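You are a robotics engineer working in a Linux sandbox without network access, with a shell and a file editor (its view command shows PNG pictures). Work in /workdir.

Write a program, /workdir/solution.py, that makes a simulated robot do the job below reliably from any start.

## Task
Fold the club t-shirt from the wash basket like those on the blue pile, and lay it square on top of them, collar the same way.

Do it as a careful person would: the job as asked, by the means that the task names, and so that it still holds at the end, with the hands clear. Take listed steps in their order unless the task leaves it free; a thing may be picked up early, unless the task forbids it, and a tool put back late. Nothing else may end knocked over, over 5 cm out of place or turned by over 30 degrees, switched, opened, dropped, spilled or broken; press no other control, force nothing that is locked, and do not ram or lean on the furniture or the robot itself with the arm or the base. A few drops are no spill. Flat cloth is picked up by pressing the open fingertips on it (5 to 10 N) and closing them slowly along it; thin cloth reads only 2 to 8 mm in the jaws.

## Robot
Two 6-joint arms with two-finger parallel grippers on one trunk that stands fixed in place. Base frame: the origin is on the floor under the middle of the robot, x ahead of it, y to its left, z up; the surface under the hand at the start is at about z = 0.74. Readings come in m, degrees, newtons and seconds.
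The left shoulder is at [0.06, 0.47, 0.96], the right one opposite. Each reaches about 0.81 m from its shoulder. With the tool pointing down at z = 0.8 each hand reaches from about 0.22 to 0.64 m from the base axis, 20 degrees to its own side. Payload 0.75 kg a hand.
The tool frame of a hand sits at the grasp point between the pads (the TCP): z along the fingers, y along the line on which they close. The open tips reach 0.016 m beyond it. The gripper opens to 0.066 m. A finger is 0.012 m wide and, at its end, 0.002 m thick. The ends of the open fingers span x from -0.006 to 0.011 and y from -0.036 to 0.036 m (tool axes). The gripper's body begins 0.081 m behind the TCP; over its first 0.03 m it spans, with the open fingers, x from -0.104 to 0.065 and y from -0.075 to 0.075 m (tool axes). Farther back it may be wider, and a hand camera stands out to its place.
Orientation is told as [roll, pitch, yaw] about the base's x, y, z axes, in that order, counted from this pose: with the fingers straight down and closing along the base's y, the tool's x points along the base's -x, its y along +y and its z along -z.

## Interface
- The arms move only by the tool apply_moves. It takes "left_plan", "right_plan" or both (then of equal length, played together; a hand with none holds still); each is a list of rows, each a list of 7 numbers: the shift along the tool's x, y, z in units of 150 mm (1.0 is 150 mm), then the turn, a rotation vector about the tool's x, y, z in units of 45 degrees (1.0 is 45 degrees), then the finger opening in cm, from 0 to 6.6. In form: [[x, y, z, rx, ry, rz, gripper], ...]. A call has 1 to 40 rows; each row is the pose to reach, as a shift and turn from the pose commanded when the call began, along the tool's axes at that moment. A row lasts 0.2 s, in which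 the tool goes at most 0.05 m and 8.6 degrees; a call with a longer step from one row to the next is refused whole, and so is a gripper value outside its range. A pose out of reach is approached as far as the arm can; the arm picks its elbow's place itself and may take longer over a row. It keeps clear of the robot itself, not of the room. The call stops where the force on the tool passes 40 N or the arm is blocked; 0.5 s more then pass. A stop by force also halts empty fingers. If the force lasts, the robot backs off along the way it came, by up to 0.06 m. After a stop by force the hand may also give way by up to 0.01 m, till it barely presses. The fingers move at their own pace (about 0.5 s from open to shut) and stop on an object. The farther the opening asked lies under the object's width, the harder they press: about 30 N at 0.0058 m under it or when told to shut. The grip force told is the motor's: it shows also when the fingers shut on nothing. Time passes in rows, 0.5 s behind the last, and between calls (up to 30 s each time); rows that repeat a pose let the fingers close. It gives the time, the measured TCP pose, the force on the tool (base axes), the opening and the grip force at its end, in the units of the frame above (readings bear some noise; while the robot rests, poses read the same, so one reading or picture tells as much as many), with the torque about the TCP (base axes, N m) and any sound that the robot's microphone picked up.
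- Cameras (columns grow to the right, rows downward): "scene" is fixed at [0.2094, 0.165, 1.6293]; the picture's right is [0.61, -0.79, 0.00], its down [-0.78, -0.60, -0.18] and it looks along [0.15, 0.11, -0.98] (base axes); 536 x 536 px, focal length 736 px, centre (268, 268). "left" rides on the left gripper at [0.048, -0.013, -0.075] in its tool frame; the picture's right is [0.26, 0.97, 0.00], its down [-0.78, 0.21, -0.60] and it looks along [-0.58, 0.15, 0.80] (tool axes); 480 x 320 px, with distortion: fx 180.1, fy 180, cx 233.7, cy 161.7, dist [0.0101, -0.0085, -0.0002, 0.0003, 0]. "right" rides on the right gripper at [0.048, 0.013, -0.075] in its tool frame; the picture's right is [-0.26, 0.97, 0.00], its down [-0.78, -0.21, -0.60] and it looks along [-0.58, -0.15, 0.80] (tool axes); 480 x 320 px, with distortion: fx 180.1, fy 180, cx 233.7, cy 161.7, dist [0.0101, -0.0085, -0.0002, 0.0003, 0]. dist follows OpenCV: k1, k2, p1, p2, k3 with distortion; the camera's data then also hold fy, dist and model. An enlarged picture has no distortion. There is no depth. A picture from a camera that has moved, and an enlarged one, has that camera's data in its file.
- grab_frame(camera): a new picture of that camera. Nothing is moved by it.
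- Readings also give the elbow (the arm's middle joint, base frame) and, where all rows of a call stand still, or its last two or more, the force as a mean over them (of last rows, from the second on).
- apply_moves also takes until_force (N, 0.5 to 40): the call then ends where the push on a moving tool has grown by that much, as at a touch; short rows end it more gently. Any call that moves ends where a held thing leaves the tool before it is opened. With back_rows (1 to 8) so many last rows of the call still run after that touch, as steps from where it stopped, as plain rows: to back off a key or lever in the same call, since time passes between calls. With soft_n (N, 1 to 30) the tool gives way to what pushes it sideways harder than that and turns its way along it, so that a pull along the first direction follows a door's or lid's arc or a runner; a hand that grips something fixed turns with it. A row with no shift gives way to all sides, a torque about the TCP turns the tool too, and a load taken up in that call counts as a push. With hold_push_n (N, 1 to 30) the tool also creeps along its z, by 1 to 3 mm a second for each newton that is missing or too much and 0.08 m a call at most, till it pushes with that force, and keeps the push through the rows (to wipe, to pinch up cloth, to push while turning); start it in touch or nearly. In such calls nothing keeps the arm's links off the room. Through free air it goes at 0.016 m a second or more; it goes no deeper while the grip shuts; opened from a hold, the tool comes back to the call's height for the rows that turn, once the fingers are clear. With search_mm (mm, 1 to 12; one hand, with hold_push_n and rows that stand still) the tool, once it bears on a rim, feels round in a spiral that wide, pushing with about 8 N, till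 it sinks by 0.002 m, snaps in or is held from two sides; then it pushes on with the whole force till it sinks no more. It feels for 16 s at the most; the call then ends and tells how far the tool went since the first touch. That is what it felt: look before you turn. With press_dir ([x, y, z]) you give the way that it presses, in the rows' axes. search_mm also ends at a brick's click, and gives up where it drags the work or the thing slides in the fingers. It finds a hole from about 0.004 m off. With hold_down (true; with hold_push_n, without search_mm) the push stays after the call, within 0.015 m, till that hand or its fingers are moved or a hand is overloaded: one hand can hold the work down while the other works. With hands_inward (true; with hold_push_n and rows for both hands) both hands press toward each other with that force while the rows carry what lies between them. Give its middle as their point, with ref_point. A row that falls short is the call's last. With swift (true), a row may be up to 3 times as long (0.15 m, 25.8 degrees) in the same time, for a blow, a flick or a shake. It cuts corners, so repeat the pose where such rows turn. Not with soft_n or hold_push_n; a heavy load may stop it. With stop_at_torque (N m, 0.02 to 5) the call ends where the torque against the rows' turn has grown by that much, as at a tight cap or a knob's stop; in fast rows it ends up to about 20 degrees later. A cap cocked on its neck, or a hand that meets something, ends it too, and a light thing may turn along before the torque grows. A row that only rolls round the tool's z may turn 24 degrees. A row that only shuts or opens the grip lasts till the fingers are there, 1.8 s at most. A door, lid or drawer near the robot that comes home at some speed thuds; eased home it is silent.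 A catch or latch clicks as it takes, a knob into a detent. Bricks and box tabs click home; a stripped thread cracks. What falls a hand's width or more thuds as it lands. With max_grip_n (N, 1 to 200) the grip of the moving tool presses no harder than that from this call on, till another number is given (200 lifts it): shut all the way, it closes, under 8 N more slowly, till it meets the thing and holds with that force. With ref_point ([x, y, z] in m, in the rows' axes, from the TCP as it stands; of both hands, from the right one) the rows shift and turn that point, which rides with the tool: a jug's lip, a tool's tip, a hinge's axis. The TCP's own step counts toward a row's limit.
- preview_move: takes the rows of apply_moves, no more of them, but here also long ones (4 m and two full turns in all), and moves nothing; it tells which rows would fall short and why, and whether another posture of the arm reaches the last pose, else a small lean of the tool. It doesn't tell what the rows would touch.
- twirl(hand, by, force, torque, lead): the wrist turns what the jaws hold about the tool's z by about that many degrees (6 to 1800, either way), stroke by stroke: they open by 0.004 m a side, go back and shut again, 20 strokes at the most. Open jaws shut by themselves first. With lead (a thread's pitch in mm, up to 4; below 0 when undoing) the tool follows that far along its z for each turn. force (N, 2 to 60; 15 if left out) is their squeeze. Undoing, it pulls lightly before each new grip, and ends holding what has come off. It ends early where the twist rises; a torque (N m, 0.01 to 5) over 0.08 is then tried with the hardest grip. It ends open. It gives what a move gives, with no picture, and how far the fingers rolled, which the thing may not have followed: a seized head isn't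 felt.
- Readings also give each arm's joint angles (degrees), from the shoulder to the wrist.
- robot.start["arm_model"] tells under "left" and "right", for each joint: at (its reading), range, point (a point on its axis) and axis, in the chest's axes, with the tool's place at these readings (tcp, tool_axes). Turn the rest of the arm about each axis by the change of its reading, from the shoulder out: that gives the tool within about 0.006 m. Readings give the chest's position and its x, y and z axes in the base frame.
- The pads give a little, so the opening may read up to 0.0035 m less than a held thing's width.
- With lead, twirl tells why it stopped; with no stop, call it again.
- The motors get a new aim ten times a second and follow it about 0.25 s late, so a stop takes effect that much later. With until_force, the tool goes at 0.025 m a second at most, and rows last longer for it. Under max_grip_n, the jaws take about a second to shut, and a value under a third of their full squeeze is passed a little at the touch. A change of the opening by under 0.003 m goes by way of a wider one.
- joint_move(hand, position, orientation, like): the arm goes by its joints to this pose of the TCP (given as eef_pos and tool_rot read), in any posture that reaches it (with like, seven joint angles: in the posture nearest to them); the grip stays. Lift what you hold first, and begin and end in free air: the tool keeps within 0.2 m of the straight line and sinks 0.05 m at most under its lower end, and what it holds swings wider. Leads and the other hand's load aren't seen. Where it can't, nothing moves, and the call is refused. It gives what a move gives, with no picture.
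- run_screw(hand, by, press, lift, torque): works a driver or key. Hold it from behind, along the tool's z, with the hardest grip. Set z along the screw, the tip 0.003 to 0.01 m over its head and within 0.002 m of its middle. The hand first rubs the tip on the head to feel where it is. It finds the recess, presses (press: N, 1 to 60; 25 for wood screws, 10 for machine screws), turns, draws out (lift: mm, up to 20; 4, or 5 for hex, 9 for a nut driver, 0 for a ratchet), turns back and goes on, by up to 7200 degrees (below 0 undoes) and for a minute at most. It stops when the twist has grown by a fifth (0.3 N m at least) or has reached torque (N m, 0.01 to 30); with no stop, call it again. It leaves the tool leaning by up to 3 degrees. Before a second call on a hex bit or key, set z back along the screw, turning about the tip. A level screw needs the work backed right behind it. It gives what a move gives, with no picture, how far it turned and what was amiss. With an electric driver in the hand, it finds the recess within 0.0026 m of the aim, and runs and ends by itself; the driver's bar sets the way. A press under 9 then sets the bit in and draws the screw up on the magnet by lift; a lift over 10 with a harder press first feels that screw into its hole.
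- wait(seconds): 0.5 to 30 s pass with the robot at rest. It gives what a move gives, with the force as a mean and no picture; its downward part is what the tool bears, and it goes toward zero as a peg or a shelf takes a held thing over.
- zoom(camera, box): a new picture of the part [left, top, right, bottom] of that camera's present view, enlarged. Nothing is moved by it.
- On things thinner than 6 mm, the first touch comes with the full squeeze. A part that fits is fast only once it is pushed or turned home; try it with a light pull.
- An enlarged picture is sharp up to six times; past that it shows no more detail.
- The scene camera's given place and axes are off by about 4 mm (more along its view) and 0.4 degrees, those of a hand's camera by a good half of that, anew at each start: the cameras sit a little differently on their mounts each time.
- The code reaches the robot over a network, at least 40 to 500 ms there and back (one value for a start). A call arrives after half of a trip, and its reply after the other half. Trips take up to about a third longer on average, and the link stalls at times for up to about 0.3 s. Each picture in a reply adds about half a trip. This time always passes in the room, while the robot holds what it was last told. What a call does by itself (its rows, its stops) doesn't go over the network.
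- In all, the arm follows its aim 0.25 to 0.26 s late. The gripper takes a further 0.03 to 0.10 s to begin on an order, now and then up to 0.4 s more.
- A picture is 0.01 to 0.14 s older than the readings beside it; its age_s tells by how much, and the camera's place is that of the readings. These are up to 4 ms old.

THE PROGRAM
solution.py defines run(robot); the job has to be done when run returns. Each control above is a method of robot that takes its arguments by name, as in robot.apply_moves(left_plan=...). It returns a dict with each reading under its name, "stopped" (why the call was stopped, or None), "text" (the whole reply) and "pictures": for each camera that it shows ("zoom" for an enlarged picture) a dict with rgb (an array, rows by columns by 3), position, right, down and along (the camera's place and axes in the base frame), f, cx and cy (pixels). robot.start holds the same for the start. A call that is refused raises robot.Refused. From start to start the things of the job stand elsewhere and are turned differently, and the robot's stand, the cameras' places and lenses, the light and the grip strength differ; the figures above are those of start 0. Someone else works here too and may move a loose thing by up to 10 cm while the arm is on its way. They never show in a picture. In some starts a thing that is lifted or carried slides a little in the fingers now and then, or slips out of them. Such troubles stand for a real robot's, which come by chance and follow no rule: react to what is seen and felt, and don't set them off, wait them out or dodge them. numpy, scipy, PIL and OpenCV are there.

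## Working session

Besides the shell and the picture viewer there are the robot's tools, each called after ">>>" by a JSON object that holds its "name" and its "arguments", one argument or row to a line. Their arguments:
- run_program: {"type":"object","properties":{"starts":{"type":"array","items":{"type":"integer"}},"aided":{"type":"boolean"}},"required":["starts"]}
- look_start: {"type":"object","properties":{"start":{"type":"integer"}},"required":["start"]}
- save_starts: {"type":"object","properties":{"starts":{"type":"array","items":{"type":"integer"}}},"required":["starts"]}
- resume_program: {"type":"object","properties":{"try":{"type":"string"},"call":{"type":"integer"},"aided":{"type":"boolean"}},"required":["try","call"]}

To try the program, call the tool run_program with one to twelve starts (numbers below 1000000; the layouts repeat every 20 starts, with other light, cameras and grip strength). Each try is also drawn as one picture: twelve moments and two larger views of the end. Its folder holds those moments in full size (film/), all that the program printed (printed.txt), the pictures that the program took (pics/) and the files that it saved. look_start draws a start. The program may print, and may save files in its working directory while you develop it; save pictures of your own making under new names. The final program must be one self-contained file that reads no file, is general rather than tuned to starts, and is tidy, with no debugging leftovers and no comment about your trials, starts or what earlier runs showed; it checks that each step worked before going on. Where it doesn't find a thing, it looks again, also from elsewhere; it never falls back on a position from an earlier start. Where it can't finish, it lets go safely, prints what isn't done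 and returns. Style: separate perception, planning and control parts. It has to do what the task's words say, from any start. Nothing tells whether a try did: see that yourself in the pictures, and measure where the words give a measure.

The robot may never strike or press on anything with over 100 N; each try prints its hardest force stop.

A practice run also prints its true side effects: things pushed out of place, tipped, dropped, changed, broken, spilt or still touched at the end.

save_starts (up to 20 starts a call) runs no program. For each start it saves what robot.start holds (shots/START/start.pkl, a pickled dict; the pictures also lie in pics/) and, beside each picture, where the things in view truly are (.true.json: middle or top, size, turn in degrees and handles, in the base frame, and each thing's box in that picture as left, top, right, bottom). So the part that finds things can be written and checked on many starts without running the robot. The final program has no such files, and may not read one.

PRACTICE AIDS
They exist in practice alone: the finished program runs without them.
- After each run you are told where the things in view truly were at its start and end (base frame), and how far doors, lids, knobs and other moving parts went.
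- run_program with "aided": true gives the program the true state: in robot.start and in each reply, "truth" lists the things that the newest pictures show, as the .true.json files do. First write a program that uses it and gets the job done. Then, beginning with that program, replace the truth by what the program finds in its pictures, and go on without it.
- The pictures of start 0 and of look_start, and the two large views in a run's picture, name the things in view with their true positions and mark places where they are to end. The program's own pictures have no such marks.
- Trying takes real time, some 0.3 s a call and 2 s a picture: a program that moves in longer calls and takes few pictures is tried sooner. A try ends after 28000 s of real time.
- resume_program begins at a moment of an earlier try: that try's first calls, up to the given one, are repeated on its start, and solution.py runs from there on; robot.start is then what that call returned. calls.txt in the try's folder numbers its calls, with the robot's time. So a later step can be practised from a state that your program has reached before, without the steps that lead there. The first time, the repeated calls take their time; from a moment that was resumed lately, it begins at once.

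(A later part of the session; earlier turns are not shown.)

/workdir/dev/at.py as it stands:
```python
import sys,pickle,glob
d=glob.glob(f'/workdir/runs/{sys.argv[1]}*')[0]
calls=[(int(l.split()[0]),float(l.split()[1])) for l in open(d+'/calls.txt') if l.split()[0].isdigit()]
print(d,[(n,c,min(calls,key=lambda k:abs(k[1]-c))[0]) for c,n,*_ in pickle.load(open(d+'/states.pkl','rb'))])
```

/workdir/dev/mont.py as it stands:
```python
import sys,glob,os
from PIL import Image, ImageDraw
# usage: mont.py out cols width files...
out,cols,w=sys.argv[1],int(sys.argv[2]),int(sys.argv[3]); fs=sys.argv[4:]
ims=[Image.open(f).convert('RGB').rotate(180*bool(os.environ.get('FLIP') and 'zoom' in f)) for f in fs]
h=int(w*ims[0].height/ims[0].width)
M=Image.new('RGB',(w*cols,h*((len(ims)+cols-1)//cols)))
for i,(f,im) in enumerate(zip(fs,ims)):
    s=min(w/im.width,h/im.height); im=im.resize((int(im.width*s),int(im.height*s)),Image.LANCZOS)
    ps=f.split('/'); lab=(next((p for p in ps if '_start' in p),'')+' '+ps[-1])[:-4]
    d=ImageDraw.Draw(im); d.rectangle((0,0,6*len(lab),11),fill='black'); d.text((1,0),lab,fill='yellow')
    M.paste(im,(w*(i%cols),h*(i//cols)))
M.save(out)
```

```bash
cd /workdir; grep -n "STEP fetch_pile" runs/063_start223/log.txt; awk '/STEP fetch_pile/,/STEP stack/' runs/063_start223/log.txt | cut -c1-150 | grep -v "^register" | head -70
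```

```text
76:STEP fetch_pile at 234.0
STEP fetch_pile at 234.0
  236.2 r [ 0.293 -0.584  1.466] e[ 1 -3 -3] F[ 0 -1  2] tilt 65 gap 66.0 q[-27 -14  32   1  97 163] t1
follow Place(xy=array([ 0.383, -0.827]), yaw=1.1939818840052965) [0.002 0.   ] -0.3 0.92
PILE seen [ 0.383 -0.827] 1.2 
  241.9 r [ 0.385 -0.949  0.905] e[ 0  3 -9] F[0 0 0] tilt 0 gap 66.0 q[ -56   55   33    0   93 -147] t3
  242.9 r [ 0.385 -0.949  0.835] e[ 0  4 -6] F[ 0 -1  1] tilt 0 gap 66.0 q[ -56   56   43    0   82 -147] t1
shift right [-0. -0.] 0.017
  244.3 r [ 0.385 -0.949  0.794] e[ 0  4 -7] F[ 1 -1  0] tilt 0 gap 66.0 q[ -56   59   45    0   76 -147] t3
  245.2 r [ 0.385 -0.949  0.771] e[ 0  4 -7] F[ 0 -1  0] tilt 0 gap 66.0 q[ -56   61   46    0   74 -147] t1
  245.9 r [ 0.385 -0.927  0.771] e[ -8   0 -16] F[ 3 -5  2] tilt 0 gap 66.0 q[ -55   57   56    0   68 -146] t1
  246.9 r [ 0.397 -0.886  0.78 ] e[ -5   4 -19] F[ 3 -3 -1] tilt 0 gap 66.0 q[ -51   51   67    0   64 -151] t2
  247.8 r [ 0.393 -0.848  0.783] e[ -5   3 -16] F[ 1 -3 -1] tilt 0 gap 66.0 q[ -49   45   78    0   59 -151] t2
  248.8 r [ 0.385 -0.81   0.78 ] e[ -5   1 -14] F[ 1 -3  1] tilt 0 gap 66.0 q[ -47   40   89    0   53 -149] t2
  249.8 r [ 0.376 -0.772  0.778] e[ -4  -1 -11] F[ 3 -2  0] tilt 0 gap 66.0 q[ -44   35   98    0   48 -146] t2
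  250.7 r [ 0.355 -0.735  0.775] e[-4 -1 -9] F[ 1 -2 -1] tilt 0 gap 66.0 q[ -42   30  109    0   43 -136] t2
  251.4 r [ 0.356 -0.755  0.773] e[-5  6 -6] F[-1  1  1] tilt 0 gap 66.0 q[ -44   31  106    0   44 -137] t1
  252.8 r [ 0.356 -0.755  0.913] e[ -3   4 -17] F[-1  0  0] tilt 0 gap 66.0 q[ -44   17   99    0   66 -137] t1
  256.8 r [ 0.317 -0.505  1.466] e[ 6 -4 -7] F[ 0  0 -2] tilt 65 gap 66.0 q[ -9 -14  34   1  96 162] t5
follow Place(xy=array([ 0.347, -0.632]), yaw=8.395856209519224) [ 0.004 -0.002] 0.6 0.91
PILE seen [ 0.347 -0.632] 8.4 [0.383, -0.838, 0.771] 1 [0.381, -0.835, 0.75] -1
NOTE push err [-2  4] 4.8
  262.1 r [ 0.365 -0.753  0.905] e[ 1  2 -3] F[ 0 -1  0] tilt 0 gap 66.0 q[ -43   17   98    0   65 -137] t5
  263.1 r [ 0.365 -0.753  0.835] e[ 0  3 -2] F[0 0 0] tilt 0 gap 66.0 q[ -43   24  103    0   54 -138] t1
shift right [-0.018 -0.014] 0.039
  264.8 r [ 0.347 -0.767  0.79 ] e[ 0  2 -2] F[ 0 -1  0] tilt 0 gap 66.0 q[ -46   29  105    0   47 -141] t2
  265.5 r [ 0.347 -0.767  0.766] e[ 1  2 -2] F[ 0 -1  1] tilt 0 gap 66.0 q[ -46   32  105    0   43 -141] t1
  266.3 r [ 0.343 -0.745  0.766] e[ -4   1 -10] F[ 2 -1 -1] tilt 0 gap 66.0 q[ -44   31  110    0   41 -139] t1
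  267.2 r [ 0.325 -0.707  0.774] e[-4 -1 -9] F[ 2 -2  0] tilt 0 gap 66.0 q[ -42   25  119    0   37 -129] t2
  268.2 r [ 0.325 -0.668  0.773] e[-4 -1 -7] F[ 1 -2  0] tilt 0 gap 66.0 q[ -37   22  125    0   34 -123] t2
  269.1 r [ 0.326 -0.63   0.771] e[-2 -2 -5] F[ 2 -2  0] tilt 0 gap 66.0 q[ -31   20  129    0   32 -117] t2
  270.2 r [ 0.326 -0.591  0.769] e[-2 -5 -3] F[ 1 -3  2] tilt 0 gap 66.0 q[ -25   18  133    0   30 -110] t2
  271.1 r [ 0.329 -0.552  0.767] e[-1 -5 -2] F[ 2 -2  2] tilt 0 gap 66.0 q[ -18   17  136    0   28 -104] t2
  271.9 r [ 0.329 -0.572  0.766] e[-5  3 -2] F[-2  0  0] tilt 0 gap 66.0 q[ -21   17  135    0   28 -107] t1
  273.2 r [ 0.329 -0.572  0.906] e[ -6   2 -11] F[ 0  1 -1] tilt 0 gap 66.0 q[ -21   -4  128    0   57 -107] t1
  276.8 r [ 0.308 -0.394  1.466] e[ 6  0 -6] F[ 0  0 -2] tilt 65 gap 66.0 q[ 16 -14  33   0  97 162] t3
follow Place(xy=array([ 0.36 , -0.452]), yaw=-1.2502438283583501) [ 0.004 -0.002] 0.7 0.91
PILE seen [ 0.36  -0.452] -1.3 [0.344, -0.638, 0.771] 8 [0.349, -0.645, 0.75] 6
NOTE push err [ 13 -14] -1.3
  282.0 r [ 0.357 -0.574  0.905] e[ 0  2 -3] F[0 0 1] tilt 0 gap 66.0 q[ -19    0  122    0   58 -105] t4
  283.0 r [ 0.357 -0.574  0.835] e[-1  1 -1] F[1 0 0] tilt 0 gap 66.0 q[ -19    9  127    0   45 -106] t1
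shift right [-0.01 -0.01] 0.036
  284.4 r [ 0.347 -0.584  0.789] e[ 1  2 -1] F[1 0 0] tilt 0 gap 66.0 q[ -21   16  129    0   35 -108] t2
  285.2 r [ 0.347 -0.584  0.765] e[ 0  2 -1] F[0 0 1] tilt 0 gap 66.0 q[ -21   20  130    0   31 -108] t1
  285.9 r [ 0.348 -0.562  0.765] e[-1  0 -4] F[2 0 0] tilt 0 gap 66.0 q[ -18   20  131    0   30 -104] t1
  286.9 r [ 0.356 -0.522  0.768] e[-2 -3 -5] F[2 0 0] tilt 0 gap 66.0 q[ -10   19  132    0   30 -101] t2
  287.9 r [ 0.353 -0.482  0.769] e[-2 -3 -4] F[ 2  0 -1] tilt 0 gap 66.0 q[ -3  18 133   0  30 -94] t2
  288.8 r [ 0.35  -0.441  0.768] e[-1 -5 -3] F[ 2 -3  4] tilt 0 gap 66.0 q[  5  18 133   0  30 -86] t2
  289.8 r [ 0.348 -0.401  0.767] e[-3 -8 -1] F[-2 -3  8] tilt 0 gap 65.9 q[ 12  18 133   0  30 -78] t2
  290.7 r [ 0.34  -0.361  0.765] e[ -2 -10   0] F[ 0 -5  8] tilt 0 gap 65.8 q[ 20  18 132   0  30 -67] t2
  291.4 r [ 0.34  -0.381  0.764] e[ 0  0 -1] F[0 0 0] tilt 0 gap 66.0 q[ 18  18 133   0  29 -70] t1
  292.8 r [ 0.34  -0.381  0.904] e[-7 -2 -9] F[ 1  0 -1] tilt 0 gap 66.0 q[ 18  -3 127   0  58 -70] t1
  295.8 r [ 0.109 -0.275  1.459] e[ 1  2 -3] F[ 0  0 -3] tilt 61 gap 66.0 q[ 75 -18  32   1 107 142] t2
follow Place(xy=array([ 0.344, -0.262]), yaw=0.017319682077783227) [ 0.003 -0.001] 1.8 0.83
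PILE seen [ 0.344 -0.262] 0.0 [0.357, -0.455, 0.771] -2 [0.357, -0.468, 0.75] -3
NOTE push err [ -6 -10] 0.0
  300.1 r [ 0.344 -0.383  0.905] e[ 0  0 -1] F[0 1 1] tilt 0 gap 66.0 q[ 17  -3 125   0  58 -71] t2
  301.0 r [ 0.344 -0.383  0.835] e[-1  0  0] F[ 1 -1  0] tilt 0 gap 66.0 q[ 17   6 130   0  44 -71] t1
shift right [-0.002 -0.008] 0.024
  302.5 r [ 0.342 -0.391  0.788] e[-1  0 -1] F[0 0 0] tilt 0 gap 66.0 q[ 16  14 133   0  34 -72] t2
  303.2 r [ 0.342 -0.391  0.765] e[-1  0  0] F[0 0 0] tilt 0 gap 66.0 q[ 16  18 133   0  29 -72] t1
  304.0 r [ 0.342 -0.369  0.764] e[-7 -4 -3] F[-1 -1  1] tilt 0 gap 66.0 q[ 19  19 133   0  30 -69] t1
  304.9 r [ 0.339 -0.327  0.767] e[-5 -5 -3] F[-3 -3  2] tilt 0 gap 66.0 q[ 27  20 130   0  32 -58] t1
  305.9 r [ 0.34  -0.285  0.767] e[ -3 -10  -2] F[-2 -5  8] tilt 0 gap 66.0 q[ 32  22 125   0  34 -52] t2
  306.8 r [ 0.342 -0.242  0.766] e[ -1 -10  -2] F[-2 -5  9] tilt 0 gap 66.0 q[ 38  25 119   0  37 -47] t2
  307.8 r [ 0.344 -0.2    0.766] e[  1 -11  -2] F[-1 -4  9] tilt 0 gap 66.0 q[ 42  29 112   0  41 -42] t2
  308.7 r [ 0.348 -0.158  0.766] e[  2 -11  -2] F[-2 -5  7] tilt 0 gap 66.0 q[ 46  33 103   0  45 -40] t2
  309.5 r [ 0.348 -0.178  0.766] e[-4  1 -9] F[2 3 1] tilt 0 gap 65.9 q[ 46  33 106   0  43 -42] t1
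  310.9 r [ 0.348 -0.178  0.906] e[ -6  -4 -16] F[ 0  0 -1] tilt 0 gap 66.0 q[ 46  17 100   0  65 -42] t1
  313.8 r [ 0.109 -0.275  1.459] e[ 1  3 -5] F[ 0  1 -3] tilt 61 gap 66.0 q[ 74 -19  34   2 106 142] t2
follow Place(xy=array([ 0.359, -0.051]), yaw=-1.8283112698615867) [ 0.003 -0.   ] 1.9 0.79
```

```bash
cd /workdir; awk '/STEP fetch_pile/,/STEP stack/' runs/064_start255/log.txt | cut -c1-120 | grep -v "^register\|^follow\|1.4[0-9]*\]" | sed 's/ q\[.*//' | head -75
```

```text
STEP fetch_pile at 418.7
PILE seen [ 0.432 -0.883] 0.6 
  427.9 r [ 0.433 -1.005  0.912] e[  1   5 -13] F[-2  2  0] tilt 21 gap 66.0
  429.3 r [ 0.433 -1.005  0.842] e[ 0  5 -8] F[ 1 -1  0] tilt 21 gap 66.0
shift right [-0.    -0.008] 0.009
  431.4 r [ 0.433 -1.013  0.801] e[ 0  5 -8] F[0 0 0] tilt 21 gap 66.0
  432.4 r [ 0.433 -1.013  0.777] e[-1  5 -9] F[-1  0  0] tilt 21 gap 66.0
  433.6 r [ 0.433 -0.973  0.775] e[-10   0 -21] F[ 3 -4  0] tilt 13 gap 66.0
  434.7 r [ 0.444 -0.932  0.784] e[ -7   4 -23] F[ 4 -5 -1] tilt 6 gap 66.0
  436.1 r [ 0.44  -0.892  0.787] e[ -8   1 -12] F[-2  4  2] tilt 6 gap 66.0
  437.3 r [ 0.432 -0.853  0.776] e[-4 -9  0] F[ 2 -6  9] tilt 16 gap 65.9
  438.5 r [ 0.423 -0.814  0.764] e[ -4 -18  13] F[  2 -10  16] tilt 24 gap 65.9
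  439.7 r [ 0.415 -0.775  0.76 ] e[ -4 -26  18] F[  4 -12  23] tilt 24 gap 65.9
  441.0 r [ 0.407 -0.736  0.76 ] e[ -2 -28  18] F[  3 -12  25] tilt 24 gap 65.9
  442.3 r [ 0.387 -0.698  0.76 ] e[ 11 -44  21] F[-1  2  1] tilt 20 gap 66.0
TEXT ["right joints allow a turn about the tool's z of: [320.0, -20.0]", 'stops so far: 1, the hardest at 40 N', 'stoppe
SETBACK stopped in row 2 (right hand): the force on the tool passed its limit at 40 N (the readings are from after the s
  443.3 r [ 0.398 -0.742  0.791] e[-2  2 -9] F[ 0  0 -2] tilt 20 gap 66.0
  445.1 r [ 0.398 -0.742  0.911] e[ -2   1 -13] F[ 1  0 -2] tilt 20 gap 66.0
STEP fetch_pile at 445.1
ANCHOR right 446.2 None [-3.  3. -8.] 1.310738568332781
FOLDED |pile [ 0.393 -0.642] 4.8|L 0.223 W 0.197 b 0.003 d 0.012|em [ 1 13] 0 wr 0.1 
PILE [0.433, -0.888, 0.771] 1 [0.431, -0.885, 0.75] -1
  478.6 r [ 0.403 -0.764  0.907] e[ 0  2 -5] F[0 0 0] tilt 24 gap 66.0
  479.8 r [ 0.403 -0.764  0.837] e[ 1  3 -4] F[ 0 -1  0] tilt 24 gap 66.0
shift right [-0.006 -0.026] 0.082
  482.0 r [ 0.403 -0.79   0.792] e[-1  5 -4] F[0 0 0] tilt 24 gap 66.0
  483.0 r [ 0.403 -0.79   0.768] e[-1  5 -6] F[0 1 1] tilt 24 gap 66.0
  484.3 r [ 0.4   -0.732  0.77 ] e[ -4  -2 -12] F[ 2 -4  2] tilt 24 gap 66.0
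  485.5 r [ 0.402 -0.691  0.776] e[ -5   1 -15] F[ 2 -2 -1] tilt 24 gap 66.0
  486.7 r [ 0.396 -0.652  0.779] e[ -5   0 -11] F[ 2 -1 -2] tilt 24 gap 66.0
  487.9 r [ 0.39  -0.613  0.775] e[-4 -8 -6] F[ 1 -4  6] tilt 24 gap 66.0
  489.1 r [ 0.383 -0.574  0.77 ] e[ -1 -11  -1] F[ 2 -6  9] tilt 24 gap 66.0
  490.2 r [ 0.366 -0.535  0.766] e[-3 -2 -7] F[ 2 -1 -2] tilt 24 gap 66.0
  491.4 r [ 0.366 -0.56   0.771] e[-7  6 -8] F[ 0  0 -1] tilt 24 gap 66.0
  493.0 r [ 0.366 -0.56   0.911] e[ -5   4 -11] F[ 0  0 -2] tilt 24 gap 66.0
PILE seen [ 0.374 -0.42 ] 3.2 [0.396, -0.661, 0.75] 5 [0.394, -0.637, 0.771] 5
NOTE push err [ 9 25] 2.9
  503.3 r [ 0.38  -0.542  0.907] e[ 1  0 -2] F[1 0 1] tilt 24 gap 66.0
  504.5 r [ 0.38  -0.542  0.837] e[ 0  1 -2] F[ 0 -1  2] tilt 24 gap 66.0
shift right [-0.018 -0.024] 0.064
  506.8 r [ 0.38  -0.566  0.79 ] e[ 0  1 -1] F[0 0 0] tilt 24 gap 66.0
  507.7 r [ 0.38  -0.566  0.765] e[-1  1 -1] F[1 0 1] tilt 24 gap 66.0
  509.1 r [ 0.379 -0.51   0.765] e[-2 -2 -6] F[ 2 -2  1] tilt 24 gap 66.0
  511.5 r [ 0.374 -0.435  0.771] e[-3 -3 -7] F[ 2  0 -2] tilt 24 gap 66.0
  512.7 r [ 0.372 -0.398  0.771] e[-3 -3 -7] F[ 2 -1 -1] tilt 24 gap 66.0
  515.0 r [ 0.36  -0.323  0.771] e[-2 -4 -8] F[ 1  0 -1] tilt 24 gap 66.0
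  516.2 r [ 0.358 -0.348  0.772] e[-3  0 -7] F[ 1  0 -2] tilt 24 gap 66.0
  517.8 r [ 0.358 -0.348  0.912] e[ -6  -1 -11] F[-1  1 -2] tilt 24 gap 66.0
PILE seen [ 0.368 -0.211] -3.9 [0.375, -0.433, 0.75] 3 [0.374, -0.412, 0.771] 3
NOTE push err [-1 22] 1.1
  526.5 r [ 0.359 -0.333  0.907] e[-1  2 -1] F[1 0 1] tilt 24 gap 66.0
  527.8 r [ 0.359 -0.333  0.837] e[ 0  2 -2] F[0 0 0] tilt 24 gap 66.0
shift right [-0.008 -0.022] 0.05
  530.0 r [ 0.359 -0.355  0.79 ] e[ 0  2 -1] F[0 1 0] tilt 24 gap 66.0
  531.0 r [ 0.359 -0.355  0.765] e[0 1 0] F[1 1 0] tilt 24 gap 66.0
  532.4 r [ 0.361 -0.301  0.764] e[-5 -4 -3] F[-2 -1  1] tilt 24 gap 66.0
  533.7 r [ 0.369 -0.268  0.767] e[-4 -4 -4] F[-2 -2  1] tilt 24 gap 66.0
  534.9 r [ 0.369 -0.235  0.768] e[-4 -5 -4] F[-1 -1  1] tilt 24 gap 66.0
  536.1 r [ 0.369 -0.202  0.769] e[-5 -6 -5] F[-2 -2  1] tilt 24 gap 66.0
  537.3 r [ 0.369 -0.169  0.769] e[-5 -7 -6] F[-2 -2  1] tilt 24 gap 66.0
  538.5 r [ 0.362 -0.135  0.77 ] e[-4 -8 -8] F[-2 -2  1] tilt 24 gap 66.0
  539.7 r [ 0.36  -0.16   0.772] e[ -6  -1 -13] F[ 1  1 -1] tilt 24 gap 66.0
  541.3 r [ 0.36  -0.16   0.912] e[ -8  -2 -18] F[ 0  0 -2] tilt 24 gap 66.0
PILE seen [ 0.374 -0.03 ] -5.5 [0.365, -0.229, 0.75] -4 [0.369, -0.207, 0.771] -4
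NOTE push err [ 4 15] -0.5
STEP stack at 544.3
```

```bash
cd /workdir; python3 dev/mont.py /tmp/m.png 6 280 runs/064_start249/d*_lie.png runs/064_start250/d*_lie.png; ls runs/064_start249/d*_lie.png | wc -l
```

```text
10
```

View /tmp/m.png

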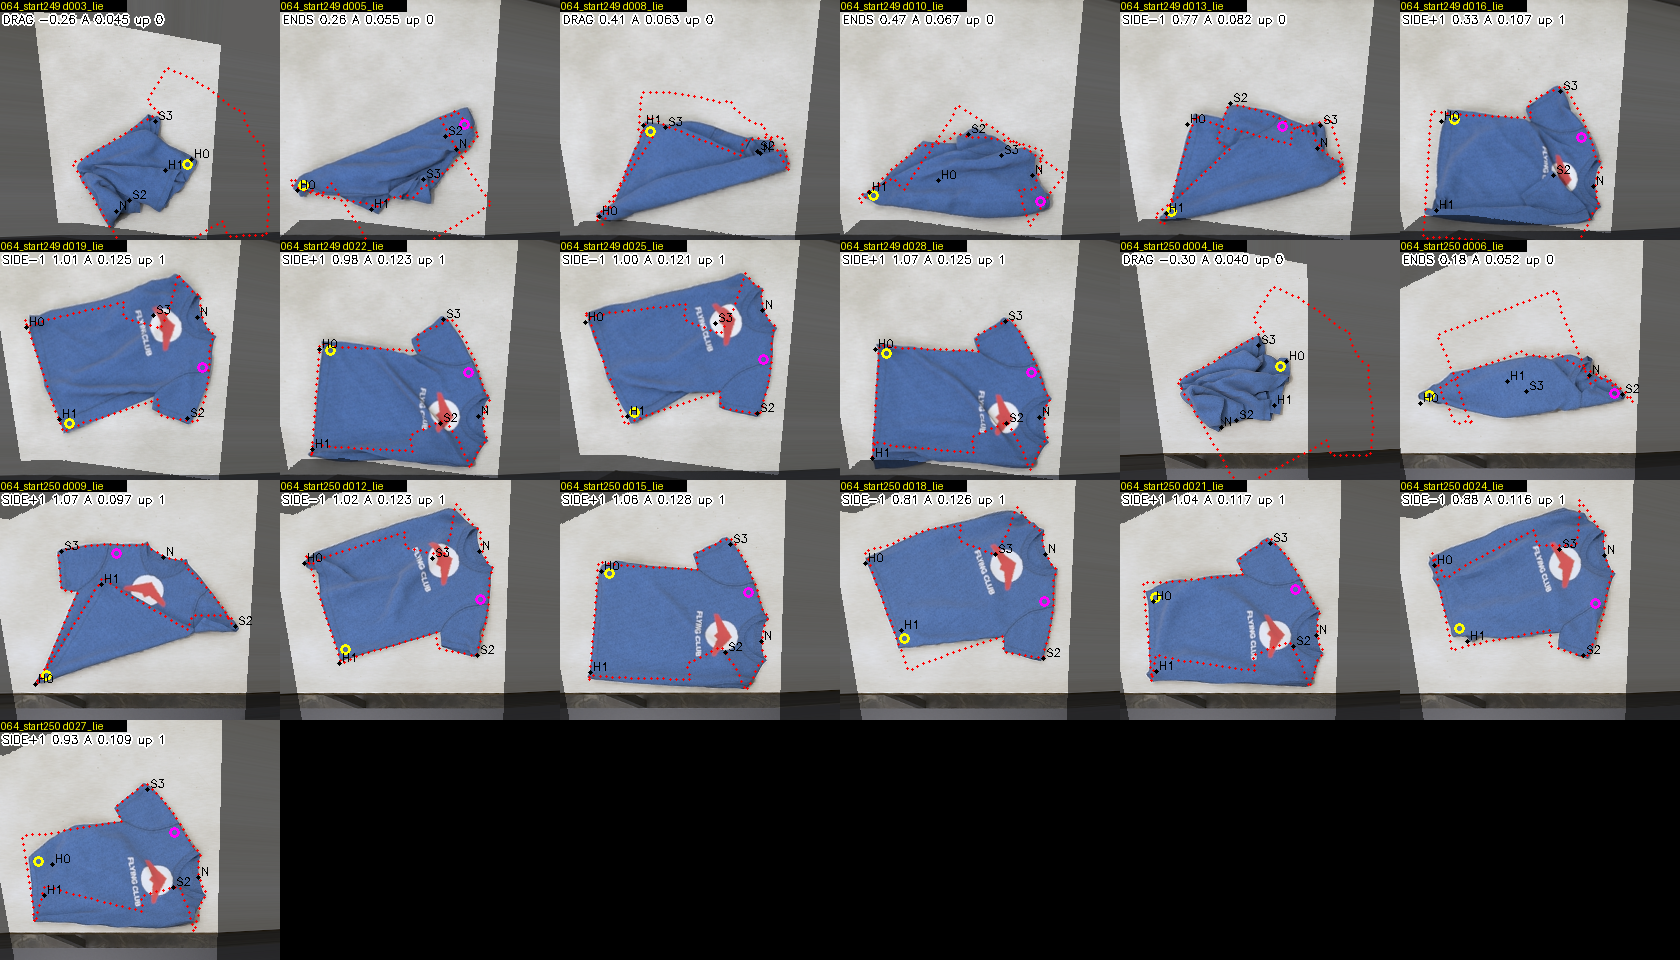

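```bash
cd /workdir; for r in 054 056 057 064; do for d in runs/${r}_*; do awk -v d=${d#runs/} '/^LIE FOLD/{split($0,a,"TRUE"); f=a[1]} /^FOLDED \|strip/{ if (f!="") {split($0,b,"TRUE"); n=split(b[1],c,"|"); print d, substr(f,10), "=>", c[3], c[4]; f=""} }' $d/log.txt; done; done | sed 's/_start/ /; s/0\./\./g'
```

```text
054 181 sc 1.05=.92-.00 sp .00 yaw -70 up 1 A .123|co 1.0 sh 1.0/.7 sl .9/.0|fl 1.0/.0 he 1.0/.7  => L .435 W .181 b .005 d .010 em [-.003  .002] 
054 182 sc .95=.84-.01 sp .00 yaw -73 up 1 A .118|co .7 sh 1.0/.4 sl .9/.0|fl .8/.0 he .9/.6  => L .436 W .201 b .011 d .008 em [-.007 -.015] 
054 185 sc 1.05=.92-.00 sp .00 yaw -70 up 1 A .129|co .9 sh .8/.6 sl .9/.0|fl 1.0/.0 he 1.0/.9  => L .435 W .195 b .012 d .007 em [-.001  .007] 
054 186 sc 1.07=.94-.00 sp .00 yaw -68 up 1 A .130|co .9 sh 1.0/.7 sl .9/.0|fl 1.0/.0 he 1.0/1.0  => L .439 W .181 b .007 d .011 em [-.006  .004] 
056 202 sc 1.08=.95-.00 sp .00 yaw -70 up 1 A .132|co 1.0 sh .9/.8 sl 1.0/.0|fl 1.0/.5 he 1.0/1.0  => L .435 W .174 b .003 d .003 em [0 7] 4 wr .0 
056 203 sc .93=.83-.03 sp .00 yaw -74 up 1 A .116|co .8 sh .9/.5 sl .9/.0|fl .6/.0 he .8/.7  => L .449 W .185 b .007 d .021 em [-12   5] 17 wr 1.2 
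056 203 sc .96=.84-.01 sp .00 yaw -71 up 1 A .104|co .9 sh .9/.3 sl .8/.0|fl .8/.0 he .8/.8  => L .435 W .180 b .006 d .019 em [-7 -1] 2 wr .0 
056 204 sc 1.01=.89-.01 sp .00 yaw -74 up 1 A .125|co .9 sh 1.0/.8 sl .9/.0|fl .9/.0 he .9/.7  => L .432 W .164 b .006 d .008 em [2 8] 7 wr 1.8 
056 208 sc .91=.81-.03 sp .00 yaw -74 up 1 A .113|co .8 sh 1.0/.3 sl .9/.0|fl .9/.0 he .9/.5  => L .436 W .171 b .009 d .009 em [-5 10] 7 wr .2 
057 220 sc 1.07=.94-.00 sp .00 yaw -65 up 1 A .133|co 1.0 sh .9/.7 sl .9/.0|fl 1.0/.5 he .9/1.0  => L .433 W .176 b .007 d .007 em [ 0 -4] 2 wr .0 
057 222 sc 1.07=.94-.00 sp .00 yaw -69 up 1 A .125|co 1.0 sh .9/.6 sl .9/.0|fl .9/.0 he 1.0/.9  => L .437 W .166 b .003 d .007 em [-2 -2] 0 wr .0 
057 223 sc 1.07=.94-.00 sp .00 yaw -70 up 1 A .126|co 1.0 sh .9/.5 sl .9/.0|fl 1.0/.0 he 1.0/.9  => L .439 W .174 b .004 d .010 em [ 1 -4] 1 wr .0 
057 227 sc 1.05=.92-.00 sp .00 yaw -71 up 1 A .125|co .9 sh 1.0/.7 sl .9/.0|fl 1.0/.0 he 1.0/.8  => L .432 W .172 b .007 d .012 em [-1  8] 2 wr .0 
057 238 sc 1.08=.95-.00 sp .00 yaw -68 up 1 A .131|co .9 sh .9/.7 sl 1.0/.0|fl 1.0/.0 he 1.0/.9  => L .433 W .178 b .003 d .012 em [ 2 -4] 1 wr .0 
064 244 sc 1.07=.94-.00 sp .00 yaw -68 up 1 A .133|co 1.0 sh .9/.7 sl 1.0/.0|fl 1.0/.5 he .9/1.0  => L .438 W .163 b .006 d .009 em [-2  9] 2 wr .0 
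064 255 sc 1.00=.88-.01 sp .00 yaw -72 up 1 A .124|co .9 sh 1.0/.6 sl .8/.0|fl .8/.0 he .9/.8  => L .431 W .168 b .008 d .023 em [ -8 -10] 4 wr .0 
```

```bash
cd /workdir; awk '/STEP tidy_up/,/STEP tidy_up at 6/' runs/064_start255/log.txt | cut -c1-120 | grep -v "^register\|^follow\|1.4[0-9]*\]" | sed 's/ q\[.*//' | head -42
```

```text
STEP tidy_up at 544.3
PILE seen [ 0.375 -0.03 ] -5.5 [0.365, -0.229, 0.75] -4 [0.369, -0.207, 0.771] -4
  577.2 l [0.386 0.091 0.907] e[ -8  10 -13] F[-3  2  0] tilt 24 gap 66.0
  578.4 l [0.386 0.091 0.837] e[-2  5 -6] F[0 0 1] tilt 24 gap 66.0
shift left [-0.018  0.018] 0.051
  580.5 l [0.386 0.109 0.794] e[-5  3 -6] F[0 0 1] tilt 24 gap 66.0
  581.5 l [0.386 0.109 0.77 ] e[-5  4 -6] F[ 0 -1  1] tilt 24 gap 66.0
  582.6 l [0.383 0.059 0.77 ] e[ -9   9 -11] F[-2  2  0] tilt 24 gap 66.0
  583.8 l [0.368 0.026 0.775] e[ -8  12 -11] F[-2  3  2] tilt 24 gap 66.0
  585.0 l [ 0.36  -0.01   0.775] e[-3 11 -8] F[-2  4  5] tilt 24 gap 66.0
  586.2 l [ 0.367 -0.043  0.772] e[ 1 11 -3] F[-2  7 10] tilt 24 gap 66.0
  587.4 l [ 0.374 -0.076  0.767] e[6 9 2] F[-2  8 14] tilt 24 gap 65.9
  588.8 l [ 0.392 -0.108  0.762] e[-2 13  4] F[ 1 -4  0] tilt 30 gap 66.0
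TEXT ["left joints allow a turn about the tool's z of: [130.0, -210.0]", 'stops so far: 2, the hardest at 40 N', 'stoppe
SETBACK stopped in row 2 (left hand): the force on the tool passed its limit at 40 N (the readings are from after the st
  589.8 l [ 0.39  -0.095  0.776] e[-2  3 -8] F[ 2 -4 -2] tilt 30 gap 66.0
  591.6 l [ 0.39  -0.095  0.896] e[ -3   5 -15] F[-1  0  0] tilt 30 gap 66.0
STEP tidy_up at 591.6
ANCHOR left 592.6 None [ -1.   3. -10.] 0.937480889477058
  595.7 l [0.25 0.6  1.07] e[ 4  1 -1] F[0 1 2] tilt 0 gap 36.0
FOLDED |pile [ 0.538 -0.148] 15.9|L 0.488 W 0.173 b 0.088 d 0.086|em [-1 25] -32 wr 0.0 
PILE [0.377, -0.028, 0.771] -5 [0.372, -0.047, 0.75] -5
SETBACK [ 0.51 -0.06  0.76] is out of reach
STEP tidy_up at 614.8
STEP tidy_up at 636.0
STEP tidy_up at 657.2
```

```bash
cd /workdir; for s in 064_start255 064_start244 063_start223; do echo == $s; awk '/STEP stage/{n++} n==1' runs/$s/log.txt | cut -c1-130 | grep -v "^register\|^follow\|1.4[0-9]*\]" | sed 's/ t[0-9]*$//' ; done; echo; awk '/STEP stack/,/STEP inspect/' runs/063_start223/log.txt | cut -c1-130 | grep -v "^register\|^follow\|1.4[0-9]*\]\|^TRUE" | sed 's/ q\[.*//' | head -40; python3 dev/mont.py /tmp/m.png 5 320 $(ls runs/064_start255/d*_{strip,packet}.png | sort) $(ls runs/064_start255/d*_pair.png | sed -n 5,6p) $(ls runs/064_start244/d*_{strip,packet}.png | sort) $(ls runs/063_start223/d*_{packet,top}.png | sort)
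```

```text
== 064_start255
STEP stage at 390.6
  393.5 l [0.25 0.6  1.07] e[-1  3 -5] F[0 1 1] tilt 0 gap 36.1 q[-35 -24 112   0  92  -5]
FOLDED |packet [ 0.413 -0.085] -101.8|L 0.272 W 0.171 b 0.014 d 0.007|em [-12  -8] 9 wr 0.0 TRUE [[0.416, -0.023, 0.741], [0.433, 
NOTE askew 1.3, sticking out 1.1, wrong length 1.2
  398.8 r [ 0.426 -0.024  0.876] e[-1 -5 -9] F[-3 -4  0] tilt 0 gap 66.0 q[ 50  54  40   0  88 132]
  400.1 r [ 0.426 -0.024  0.806] e[ 1 -3 -4] F[0 0 0] tilt 0 gap 66.0 q[ 50  58  45   0  78 132]
  401.3 r [ 0.425 -0.022  0.789] e[ 2 -4 -5] F[0 0 1] tilt 0 gap 66.0 q[ 50  60  45   0  76 132]
  402.7 r [ 0.424 -0.02   0.775] e[ 2 -5 -4] F[ 1 -1  2] tilt 0 gap 65.9 q[ 51  60  46   0  74 133]
  403.8 r [ 0.424 -0.02   0.772] e[ 2 -4 -3] F[-1 -1  3] tilt 0 gap 65.9 q[ 51  61  46   0  74 133]
  404.8 r [ 0.424 -0.02   0.769] e[ 2 -5 -2] F[-2 -2  6] tilt 0 gap 65.9 q[ 51  61  46   0  74 133]
  409.4 r [ 0.601 -0.046  0.769] e[-9  4 -3] F[-4 -3  6] tilt 38 gap 66.0 q[ 43  63  50 -24  34  38]
  411.0 r [ 0.612 -0.055  0.879] e[ -6  -3 -35] F[0 0 0] tilt 38 gap 66.0 q[ 41  57  46 -18  46  29]
== 064_start244
STEP stage at 228.8
  231.7 l [0.25 0.6  1.07] e[-1  0 -2] F[2 0 2] tilt 0 gap 36.0 q[-34 -24 112   0  93  -4]
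FOLDED |packet [ 0.409 -0.07 ] -102.7|L 0.271 W 0.168 b 0.010 d 0.009|em [-3  8] 2 wr 0.0 TRUE [[0.43, 0.009, 0.741], [0.393, 0.01
NOTE sticking out 0.8, wrong length 1.2
  243.5 r [ 0.59  -0.047  0.77 ] e[-8  5  0] F[-5 -3  8] tilt 32 gap 65.7 q[ 43  63  46 -17  42  32]
  244.9 r [ 0.592 -0.054  0.88 ] e[ -8  -4 -37] F[ 0 -1 -1] tilt 32 gap 65.9 q[ 42  56  45 -14  53  27]
== 063_start223
STEP stage at 211.5
  214.1 l [0.25 0.6  1.07] e[ 1 -1 -3] F[1 0 1] tilt 0 gap 36.1 q[-34 -24 112   0  92  -4]
FOLDED |packet [ 0.397 -0.055] -103.0|L 0.249 W 0.175 b 0.014 d 0.005|em [ 0 -4] 4 wr 0.0 TRUE [[0.414, 0.024, 0.741], [0.389, 0.0
NOTE sticking out 1.1
  218.1 r [0.411 0.006 0.876] e[-2 -2 -7] F[0 0 1] tilt 4 gap 66.0 q[ 53  56  36   2  86 136]
  219.1 r [0.411 0.006 0.806] e[-2 -3 -6] F[1 0 0] tilt 4 gap 66.0 q[ 53  59  43   3  76 135]
  220.0 r [0.413 0.008 0.791] e[ -5  -5 -10] F[-2 -2  1] tilt 4 gap 66.0 q[ 53  61  42   3  75 135]
  220.8 r [0.416 0.011 0.78 ] e[-5 -5 -9] F[-4 -4  3] tilt 4 gap 66.0 q[ 53  63  40   3  75 135]
  221.5 r [0.416 0.011 0.777] e[-5 -4 -7] F[-3 -4  4] tilt 4 gap 66.0 q[ 53  64  40   3  75 135]
  222.3 r [0.416 0.011 0.774] e[-4 -3 -5] F[-3 -5  6] tilt 4 gap 66.0 q[ 53  64  40   3  75 135]
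  226.6 r [ 0.58  -0.045  0.775] e[-7  1 -8] F[-3 -2  4] tilt 28 gap 66.0 q[ 43  65  42 -13  49  29]
  228.0 r [ 0.583 -0.049  0.885] e[ -7  -3 -34] F[ 0  0 -2] tilt 28 gap 66.0 q[ 42  60  36 -11  62  25]

STEP stack at 313.8
NOTE rel [280  32] -1.2
PILE seen [ 0.357 -0.049] -1.6 [0.349, -0.257, 0.771] -2 [0.349, -0.271, 0.75] -1
  319.5 r [ 0.576 -0.022  0.876] e[-4 -2 -9] F[1 0 1] tilt 36 gap 66.0
  320.4 r [ 0.576 -0.022  0.806] e[-4 -3 -9] F[0 0 1] tilt 36 gap 66.0
  321.4 r [ 0.58  -0.019  0.795] e[ -7  -5 -16] F[-4 -1  2] tilt 36 gap 66.0
  322.4 r [ 0.583 -0.017  0.783] e[ -6  -4 -14] F[-3 -3  2] tilt 36 gap 66.0
  323.1 r [ 0.583 -0.017  0.781] e[ -6  -3 -13] F[-3 -4  2] tilt 36 gap 66.0
  323.9 r [ 0.583 -0.017  0.778] e[ -5  -3 -12] F[-4 -4  4] tilt 36 gap 66.0
  324.6 r [ 0.583 -0.017  0.775] e[-4 -2 -9] F[-2 -2  3] tilt 36 gap 66.0
  325.4 r [ 0.583 -0.017  0.772] e[-4 -2 -7] F[-3 -4  5] tilt 36 gap 65.9
  326.1 r [ 0.583 -0.017  0.769] e[-3 -1 -5] F[-5 -4  6] tilt 36 gap 65.9
  327.1 r [ 0.571 -0.05   0.77 ] e[-4  4 -4] F[-3 -1  7] tilt 22 gap 66.0
  328.4 r [ 0.571 -0.055  0.88 ] e[ -7  -4 -33] F[ 1  0 -1] tilt 22 gap 66.0
STEP stack at 328.4
NOTE rel [268  12] 7.1
PILE seen [ 0.356 -0.053] -2.0 [0.349, -0.257, 0.771] -2 [0.349, -0.271, 0.75] -1
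  335.4 r [ 0.563 -0.055  0.877] e[-5  2 -9] F[-3 -2  0] tilt 22 gap 66.0
  336.4 r [ 0.563 -0.055  0.807] e[-2 -2 -7] F[0 0 1] tilt 22 gap 66.0
  337.3 r [ 0.566 -0.054  0.793] e[ -5  -4 -13] F[-2 -2  2] tilt 22 gap 66.0
  338.1 r [ 0.569 -0.052  0.782] e[ -6  -4 -12] F[-4 -4  2] tilt 22 gap 66.0
  338.8 r [ 0.569 -0.052  0.779] e[ -5  -3 -10] F[-4 -3  3] tilt 22 gap 66.0
  339.6 r [ 0.569 -0.052  0.776] e[-4 -2 -8] F[-3 -3  4] tilt 22 gap 66.0
  340.3 r [ 0.569 -0.052  0.773] e[-4 -2 -7] F[-4 -3  5] tilt 22 gap 65.9
  341.1 r [ 0.569 -0.052  0.771] e[-3 -1 -4] F[-3 -4  6] tilt 22 gap 65.9
  341.9 r [ 0.568 -0.057  0.771] e[-1  1 -4] F[-1  0  4] tilt 22 gap 66.0
  343.3 r [ 0.566 -0.058  0.881] e[ -5  -3 -34] F[ 0  0 -1] tilt 22 gap 66.0
STEP stack at 343.3
NOTE rel [269   6] 2.1
PILE seen [ 0.359 -0.053] -2.1 [0.349, -0.257, 0.771] -2 [0.349, -0.271, 0.75] -1
  351.0 l [0.534 0.009 0.882] e[ -1   7 -15] F[-3  3  0] tilt 30 gap 40.2
  351.0 r [ 0.534 -0.122  0.882] e[ -7  -4 -11] F[-2 -1 -1] tilt 28 gap 40.0
  352.0 l [0.534 0.009 0.812] e[ 0  5 -8] F[ 1 -1  0] tilt 30 gap 40.2
  352.0 r [ 0.534 -0.122  0.812] e[-1  0 -6] F[0 0 2] tilt 28 gap 40.0
shift left [-0.002 -0.006] 0.006
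shift right [ 0.004 -0.002] 0.014
  353.3 l [ 0.532 -0.003  0.781] e[ -3   7 -13] F[-4  4  2] tilt 30 gap 40.2
  353.3 r [ 0.539 -0.125  0.779] e[-5 -2 -9] F[-2 -2  3] tilt 28 gap 40.0
  354.2 l [ 0.535 -0.004  0.768] e[-1  3 -4] F[-4  3  6] tilt 30 gap 40.0
  354.2 r [ 0.543 -0.123  0.767] e[-2  1  0] F[-3 -2  8] tilt 28 gap 39.8
```

View /tmp/m.png

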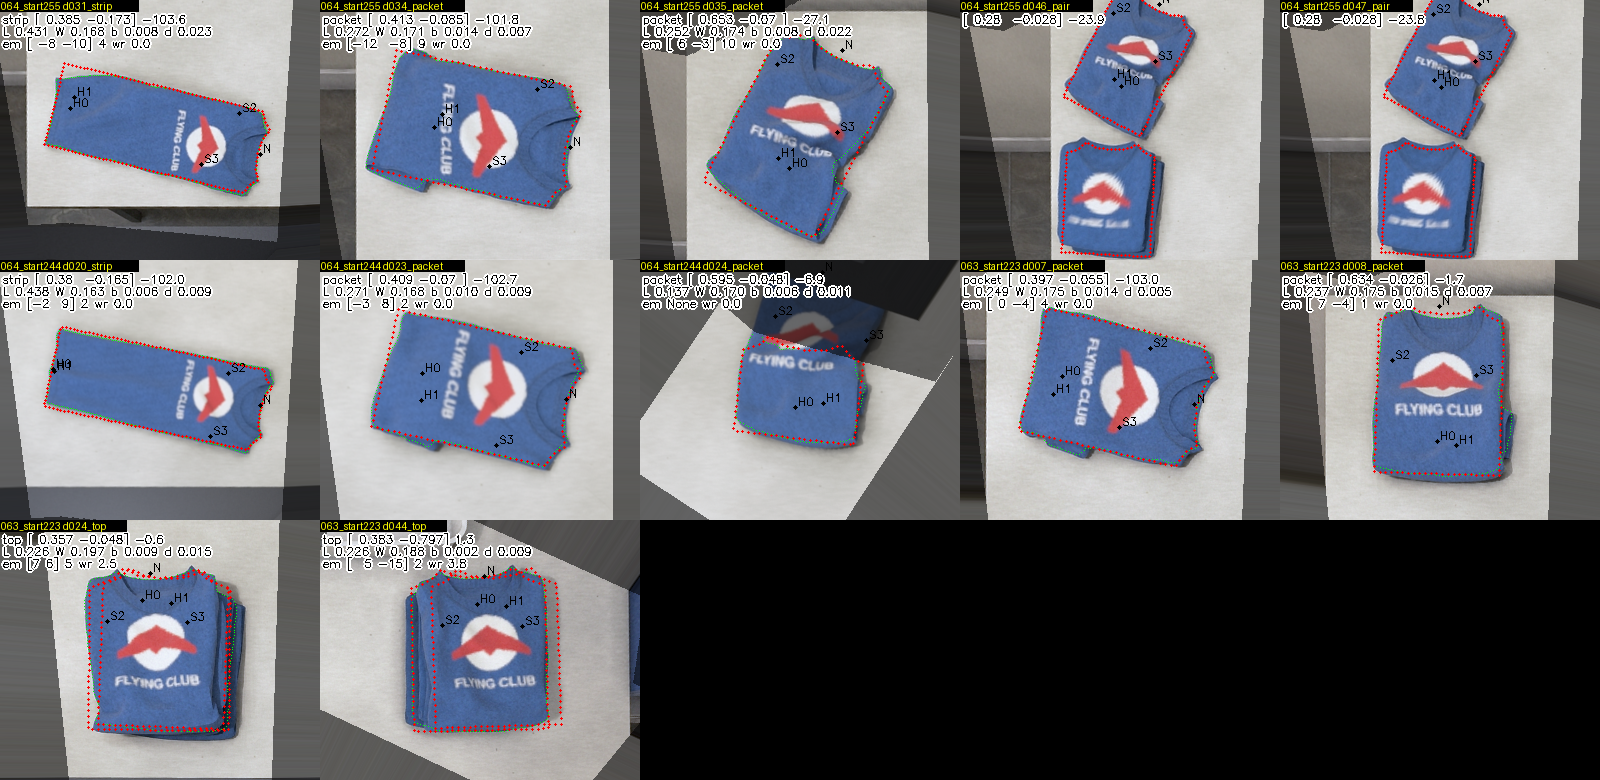

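```bash
cd /workdir; grep -h "FOLDED |pile" runs/057_start223/log.txt runs/063_start223/log.txt runs/064*/log.txt | cut -c1-110; awk '/STEP stage/{n++} n==2' runs/064_start244/log.txt | head -14 | cut -c1-200; cat runs/064_start244/printed.txt; python3 dev/at.py runs/064_start244 | tail -8; ls runs/064_start244/pics | sed -n 28,50p | tr '\n' ' '
```

```text
FOLDED |pile [ 0.385 -0.832] 1.2|L 0.225 W 0.179 b 0.002 d 0.012|em [0 1] 0 wr 0.0 
FOLDED |pile [ 0.384 -0.826] 1.7|L 0.221 W 0.176 b 0.002 d 0.010|em [2 1] 0 wr 0.0 
FOLDED |pile [ 0.431 -0.587] 0.8|L 0.223 W 0.180 b 0.002 d 0.010|em [1 1] 1 wr 0.0 
FOLDED |pile [ 0.429 -0.892] 0.8|L 0.221 W 0.175 b 0.002 d 0.010|em [1 2] -0 wr 0.0 
FOLDED |pile [ 0.385 -0.77 ] 1.1|L 0.222 W 0.177 b 0.003 d 0.011|em [1 1] 1 wr 0.0 
FOLDED |pile [ 0.38  -0.738] 1.1|L 0.224 W 0.178 b 0.002 d 0.011|em [-1  0] -0 wr 0.0 
FOLDED |pile [ 0.433 -0.68 ] 0.8|L 0.223 W 0.178 b 0.002 d 0.010|em [0 0] 0 wr 0.0 
FOLDED |pile [ 0.431 -0.892] 0.9|L 0.222 W 0.176 b 0.002 d 0.010|em [1 1] 0 wr 0.0 
FOLDED |pile [ 0.431 -0.886] 0.8|L 0.223 W 0.177 b 0.002 d 0.010|em [1 2] 1 wr 0.0 
FOLDED |pile [ 0.393 -0.642] 4.8|L 0.223 W 0.197 b 0.003 d 0.012|em [ 1 13] 0 wr 0.1 
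FOLDED |pile [ 0.538 -0.148] 15.9|L 0.488 W 0.173 b 0.088 d 0.086|em [-1 25] -32 wr 0.0 
FOLDED |pile [ 0.537 -0.148] 16.1|L 0.489 W 0.174 b 0.088 d 0.086|em [-2 25] -32 wr 0.0 
FOLDED |pile [ 0.537 -0.148] 16.1|L 0.489 W 0.173 b 0.088 d 0.086|em [-2 24] -33 wr 0.0 
STEP stage at 244.9
  247.5 r [ 0.109 -0.275  1.459] e[ 0  6 -3] F[ 0  0 -3] tilt 61 gap 65.9 q[ 79 -18  32  -3 106 142] t3
register [1.4 2.9 0.9] own [ 1.5 -2.9  0.7] {'near': (190, 0.0, 0.0), 'left': (112, -0.0, 0.001), 'far': (68, -0.0, 0.001)} [-0.014  0.     0.007]
  250.5 r [ 0.209 -0.258  1.466] e[ 1  2 -1] F[-1  0  3] tilt 65 gap 65.9 q[ 54 -13  30   1  98 162] t1
register [3.1 2.6 1. ] own [ 1.2 -3.9  0.9] {'near': (153, -0.0, 0.002), 'left': (136, 0.0, 0.002)} [-0.  0. -0.]
FOLDED |packet [ 0.595 -0.048] -6.9|L 0.137 W 0.170 b 0.006 d 0.011|em None wr 0.0 TRUE [[0.569, -0.044, 0.741], [0.575, -0.083, 0.741], [0.697, -0.015, 0.746], [0.663, -0.143, 0.746]] neck [0.758, -0
NOTE emblem not on top inf
STEP spread at 250.5
  253.5 r [ 0.109 -0.275  1.459] e[ 2  1 -3] F[ 0  0 -4] tilt 61 gap 65.9 q[ 72 -19  32   3 106 141] t1
register [1.5 2.9 0.9] own [ 1.6 -2.9  0.8] {'near': (189, 0.0, 0.001), 'left': (109, 0.0, 0.001), 'far': (64, -0.001, 0.001)} [-0.013 -0.     0.008]
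  256.4 r [ 0.209 -0.258  1.466] e[ 3  3 -3] F[ 0  0 -1] tilt 65 gap 65.9 q[ 54 -13  30   1  98 162] t1
register [3.1 2.7 1.1] own [ 1.1 -4.   0.9] {'near': (152, -0.0, 0.002), 'left': (136, 0.0, 0.002)} [ 0.001  0.    -0.   ]
  259.3 r [ 0.309 -0.4    1.466] e[ 4  5 -3] F[0 0 3] tilt 65 gap 65.9 q[ 18 -13  30  -1  98 163] t1
register [4.5 0.  1.3] own [ 1.3 -4.4  0.9] {'near': (115, 0.0, 0.001), 'far': (83, -0.0, 0.001)} [-0.001  0.     0.002]
056_right.png 057_zoom.json 057_zoom.png 060_right.json 060_right.png 061_left.json 061_left.png 074_right.json 074_right.png 075_zoom.json 075_zoom.png 079_right.json 079_right.png 080_left.json 080_left.png 091_right.json 091_right.png 093_zoom.json 093_zoom.png 096_right.json 096_right.png 097_left.json 097_left.png Traceback (most recent call last):
  File "/workdir/dev/at.py", line 2, in <module>
    d=glob.glob(f'/workdir/runs/{sys.argv[1]}*')[0]
      ~~~~~~~~~~~~~~~~~~~~~~~~~~~~~~~~~~~~~~~~~~^^^
IndexError: list index out of range
```

```bash
cd /workdir; python3 dev/at.py 064_start244; python3 dev/at.py 064_start242; ls runs/064_start244/pics/*.png | xargs -n1 basename | tr '\n' ' ' | tail -c 700; echo; ls runs/064_start242/pics/*.png | xargs -n1 basename | tr '\n' ' ' | head -c 700
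```

```text
/workdir/runs/064_start244 [('survey', 0, 1), ('park_basket', 5.8, 5), ('park_basket', 22.3, 14), ('spread', 26.3, 15), ('spread', 47.6, 28), ('spread', 74.7, 42), ('spread', 97.3, 57), ('spread', 125.2, 71), ('spread', 148.8, 86), ('spread', 175.4, 100), ('halve', 205.0, 115), ('stage', 228.8, 131), ('stage', 244.9, 141), ('spread', 250.5, 146), ('spread', 291.4, 179), ('spread', 315.6, 193), ('spread', 337.7, 208), ('tidy_up', 337.7, 208)]
/workdir/runs/064_start242 [('survey', 0, 1), ('park_basket', 6.3, 5), ('park_basket', 23.2, 14), ('spread', 27.2, 15), ('spread', 48.4, 28), ('spread', 77.4, 43), ('spread', 105.3, 58), ('spread', 131.9, 73), ('spread', 174.8, 103), ('spread', 203.6, 130), ('spread', 243.0, 160), ('spread', 271.6, 187), ('spread', 313.9, 216), ('spread', 353.0, 245), ('tidy_up', 353.0, 245)]
right.png 024_zoom.png 038_right.png 039_zoom.png 042_right.png 056_right.png 057_zoom.png 060_right.png 061_left.png 074_right.png 075_zoom.png 079_right.png 080_left.png 091_right.png 093_zoom.png 096_right.png 097_left.png 109_right.png 110_zoom.png 114_right.png 115_left.png 126_right.png 127_zoom.png 131_right.png 132_left.png 144_right.png 145_zoom.png 148_left.png 149_right.png 161_right.png 162_zoom.png 173_right.png 174_zoom.png 177_right.png 178_zoom.png 181_right.png 182_zoom.png 185_right.png 186_zoom.png 189_right.png 190_zoom.png 194_right.png 197_right.png 198_zoom.png 201_right.png 214_right.png 215_zoom.png 218_right.png 229_right.png 230_zoom.png 233_right.png 234_left.png 
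000_left.png 000_right.png 000_scene.png 004_scene.png 007_right.png 008_zoom.png 012_scene.png 020_right.png 023_right.png 024_zoom.png 038_right.png 039_zoom.png 042_right.png 057_right.png 058_zoom.png 062_right.png 063_left.png 076_right.png 077_zoom.png 081_right.png 082_left.png 094_right.png 095_zoom.png 097_right.png 098_zoom.png 102_right.png 103_zoom.png 106_right.png 107_zoom.png 111_right.png 112_zoom.png 115_right.png 129_right.png 130_zoom.png 132_right.png 133_zoom.png 137_right.png 138_zoom.png 141_right.png 142_zoom.png 145_right.png 146_zoom.png 150_right.png 151_left.png 159_right.png 160_zoom.png 162_right.png 163_zoom.png 166_right.png 167_zoom.png 170_right.png 171_zoom
```

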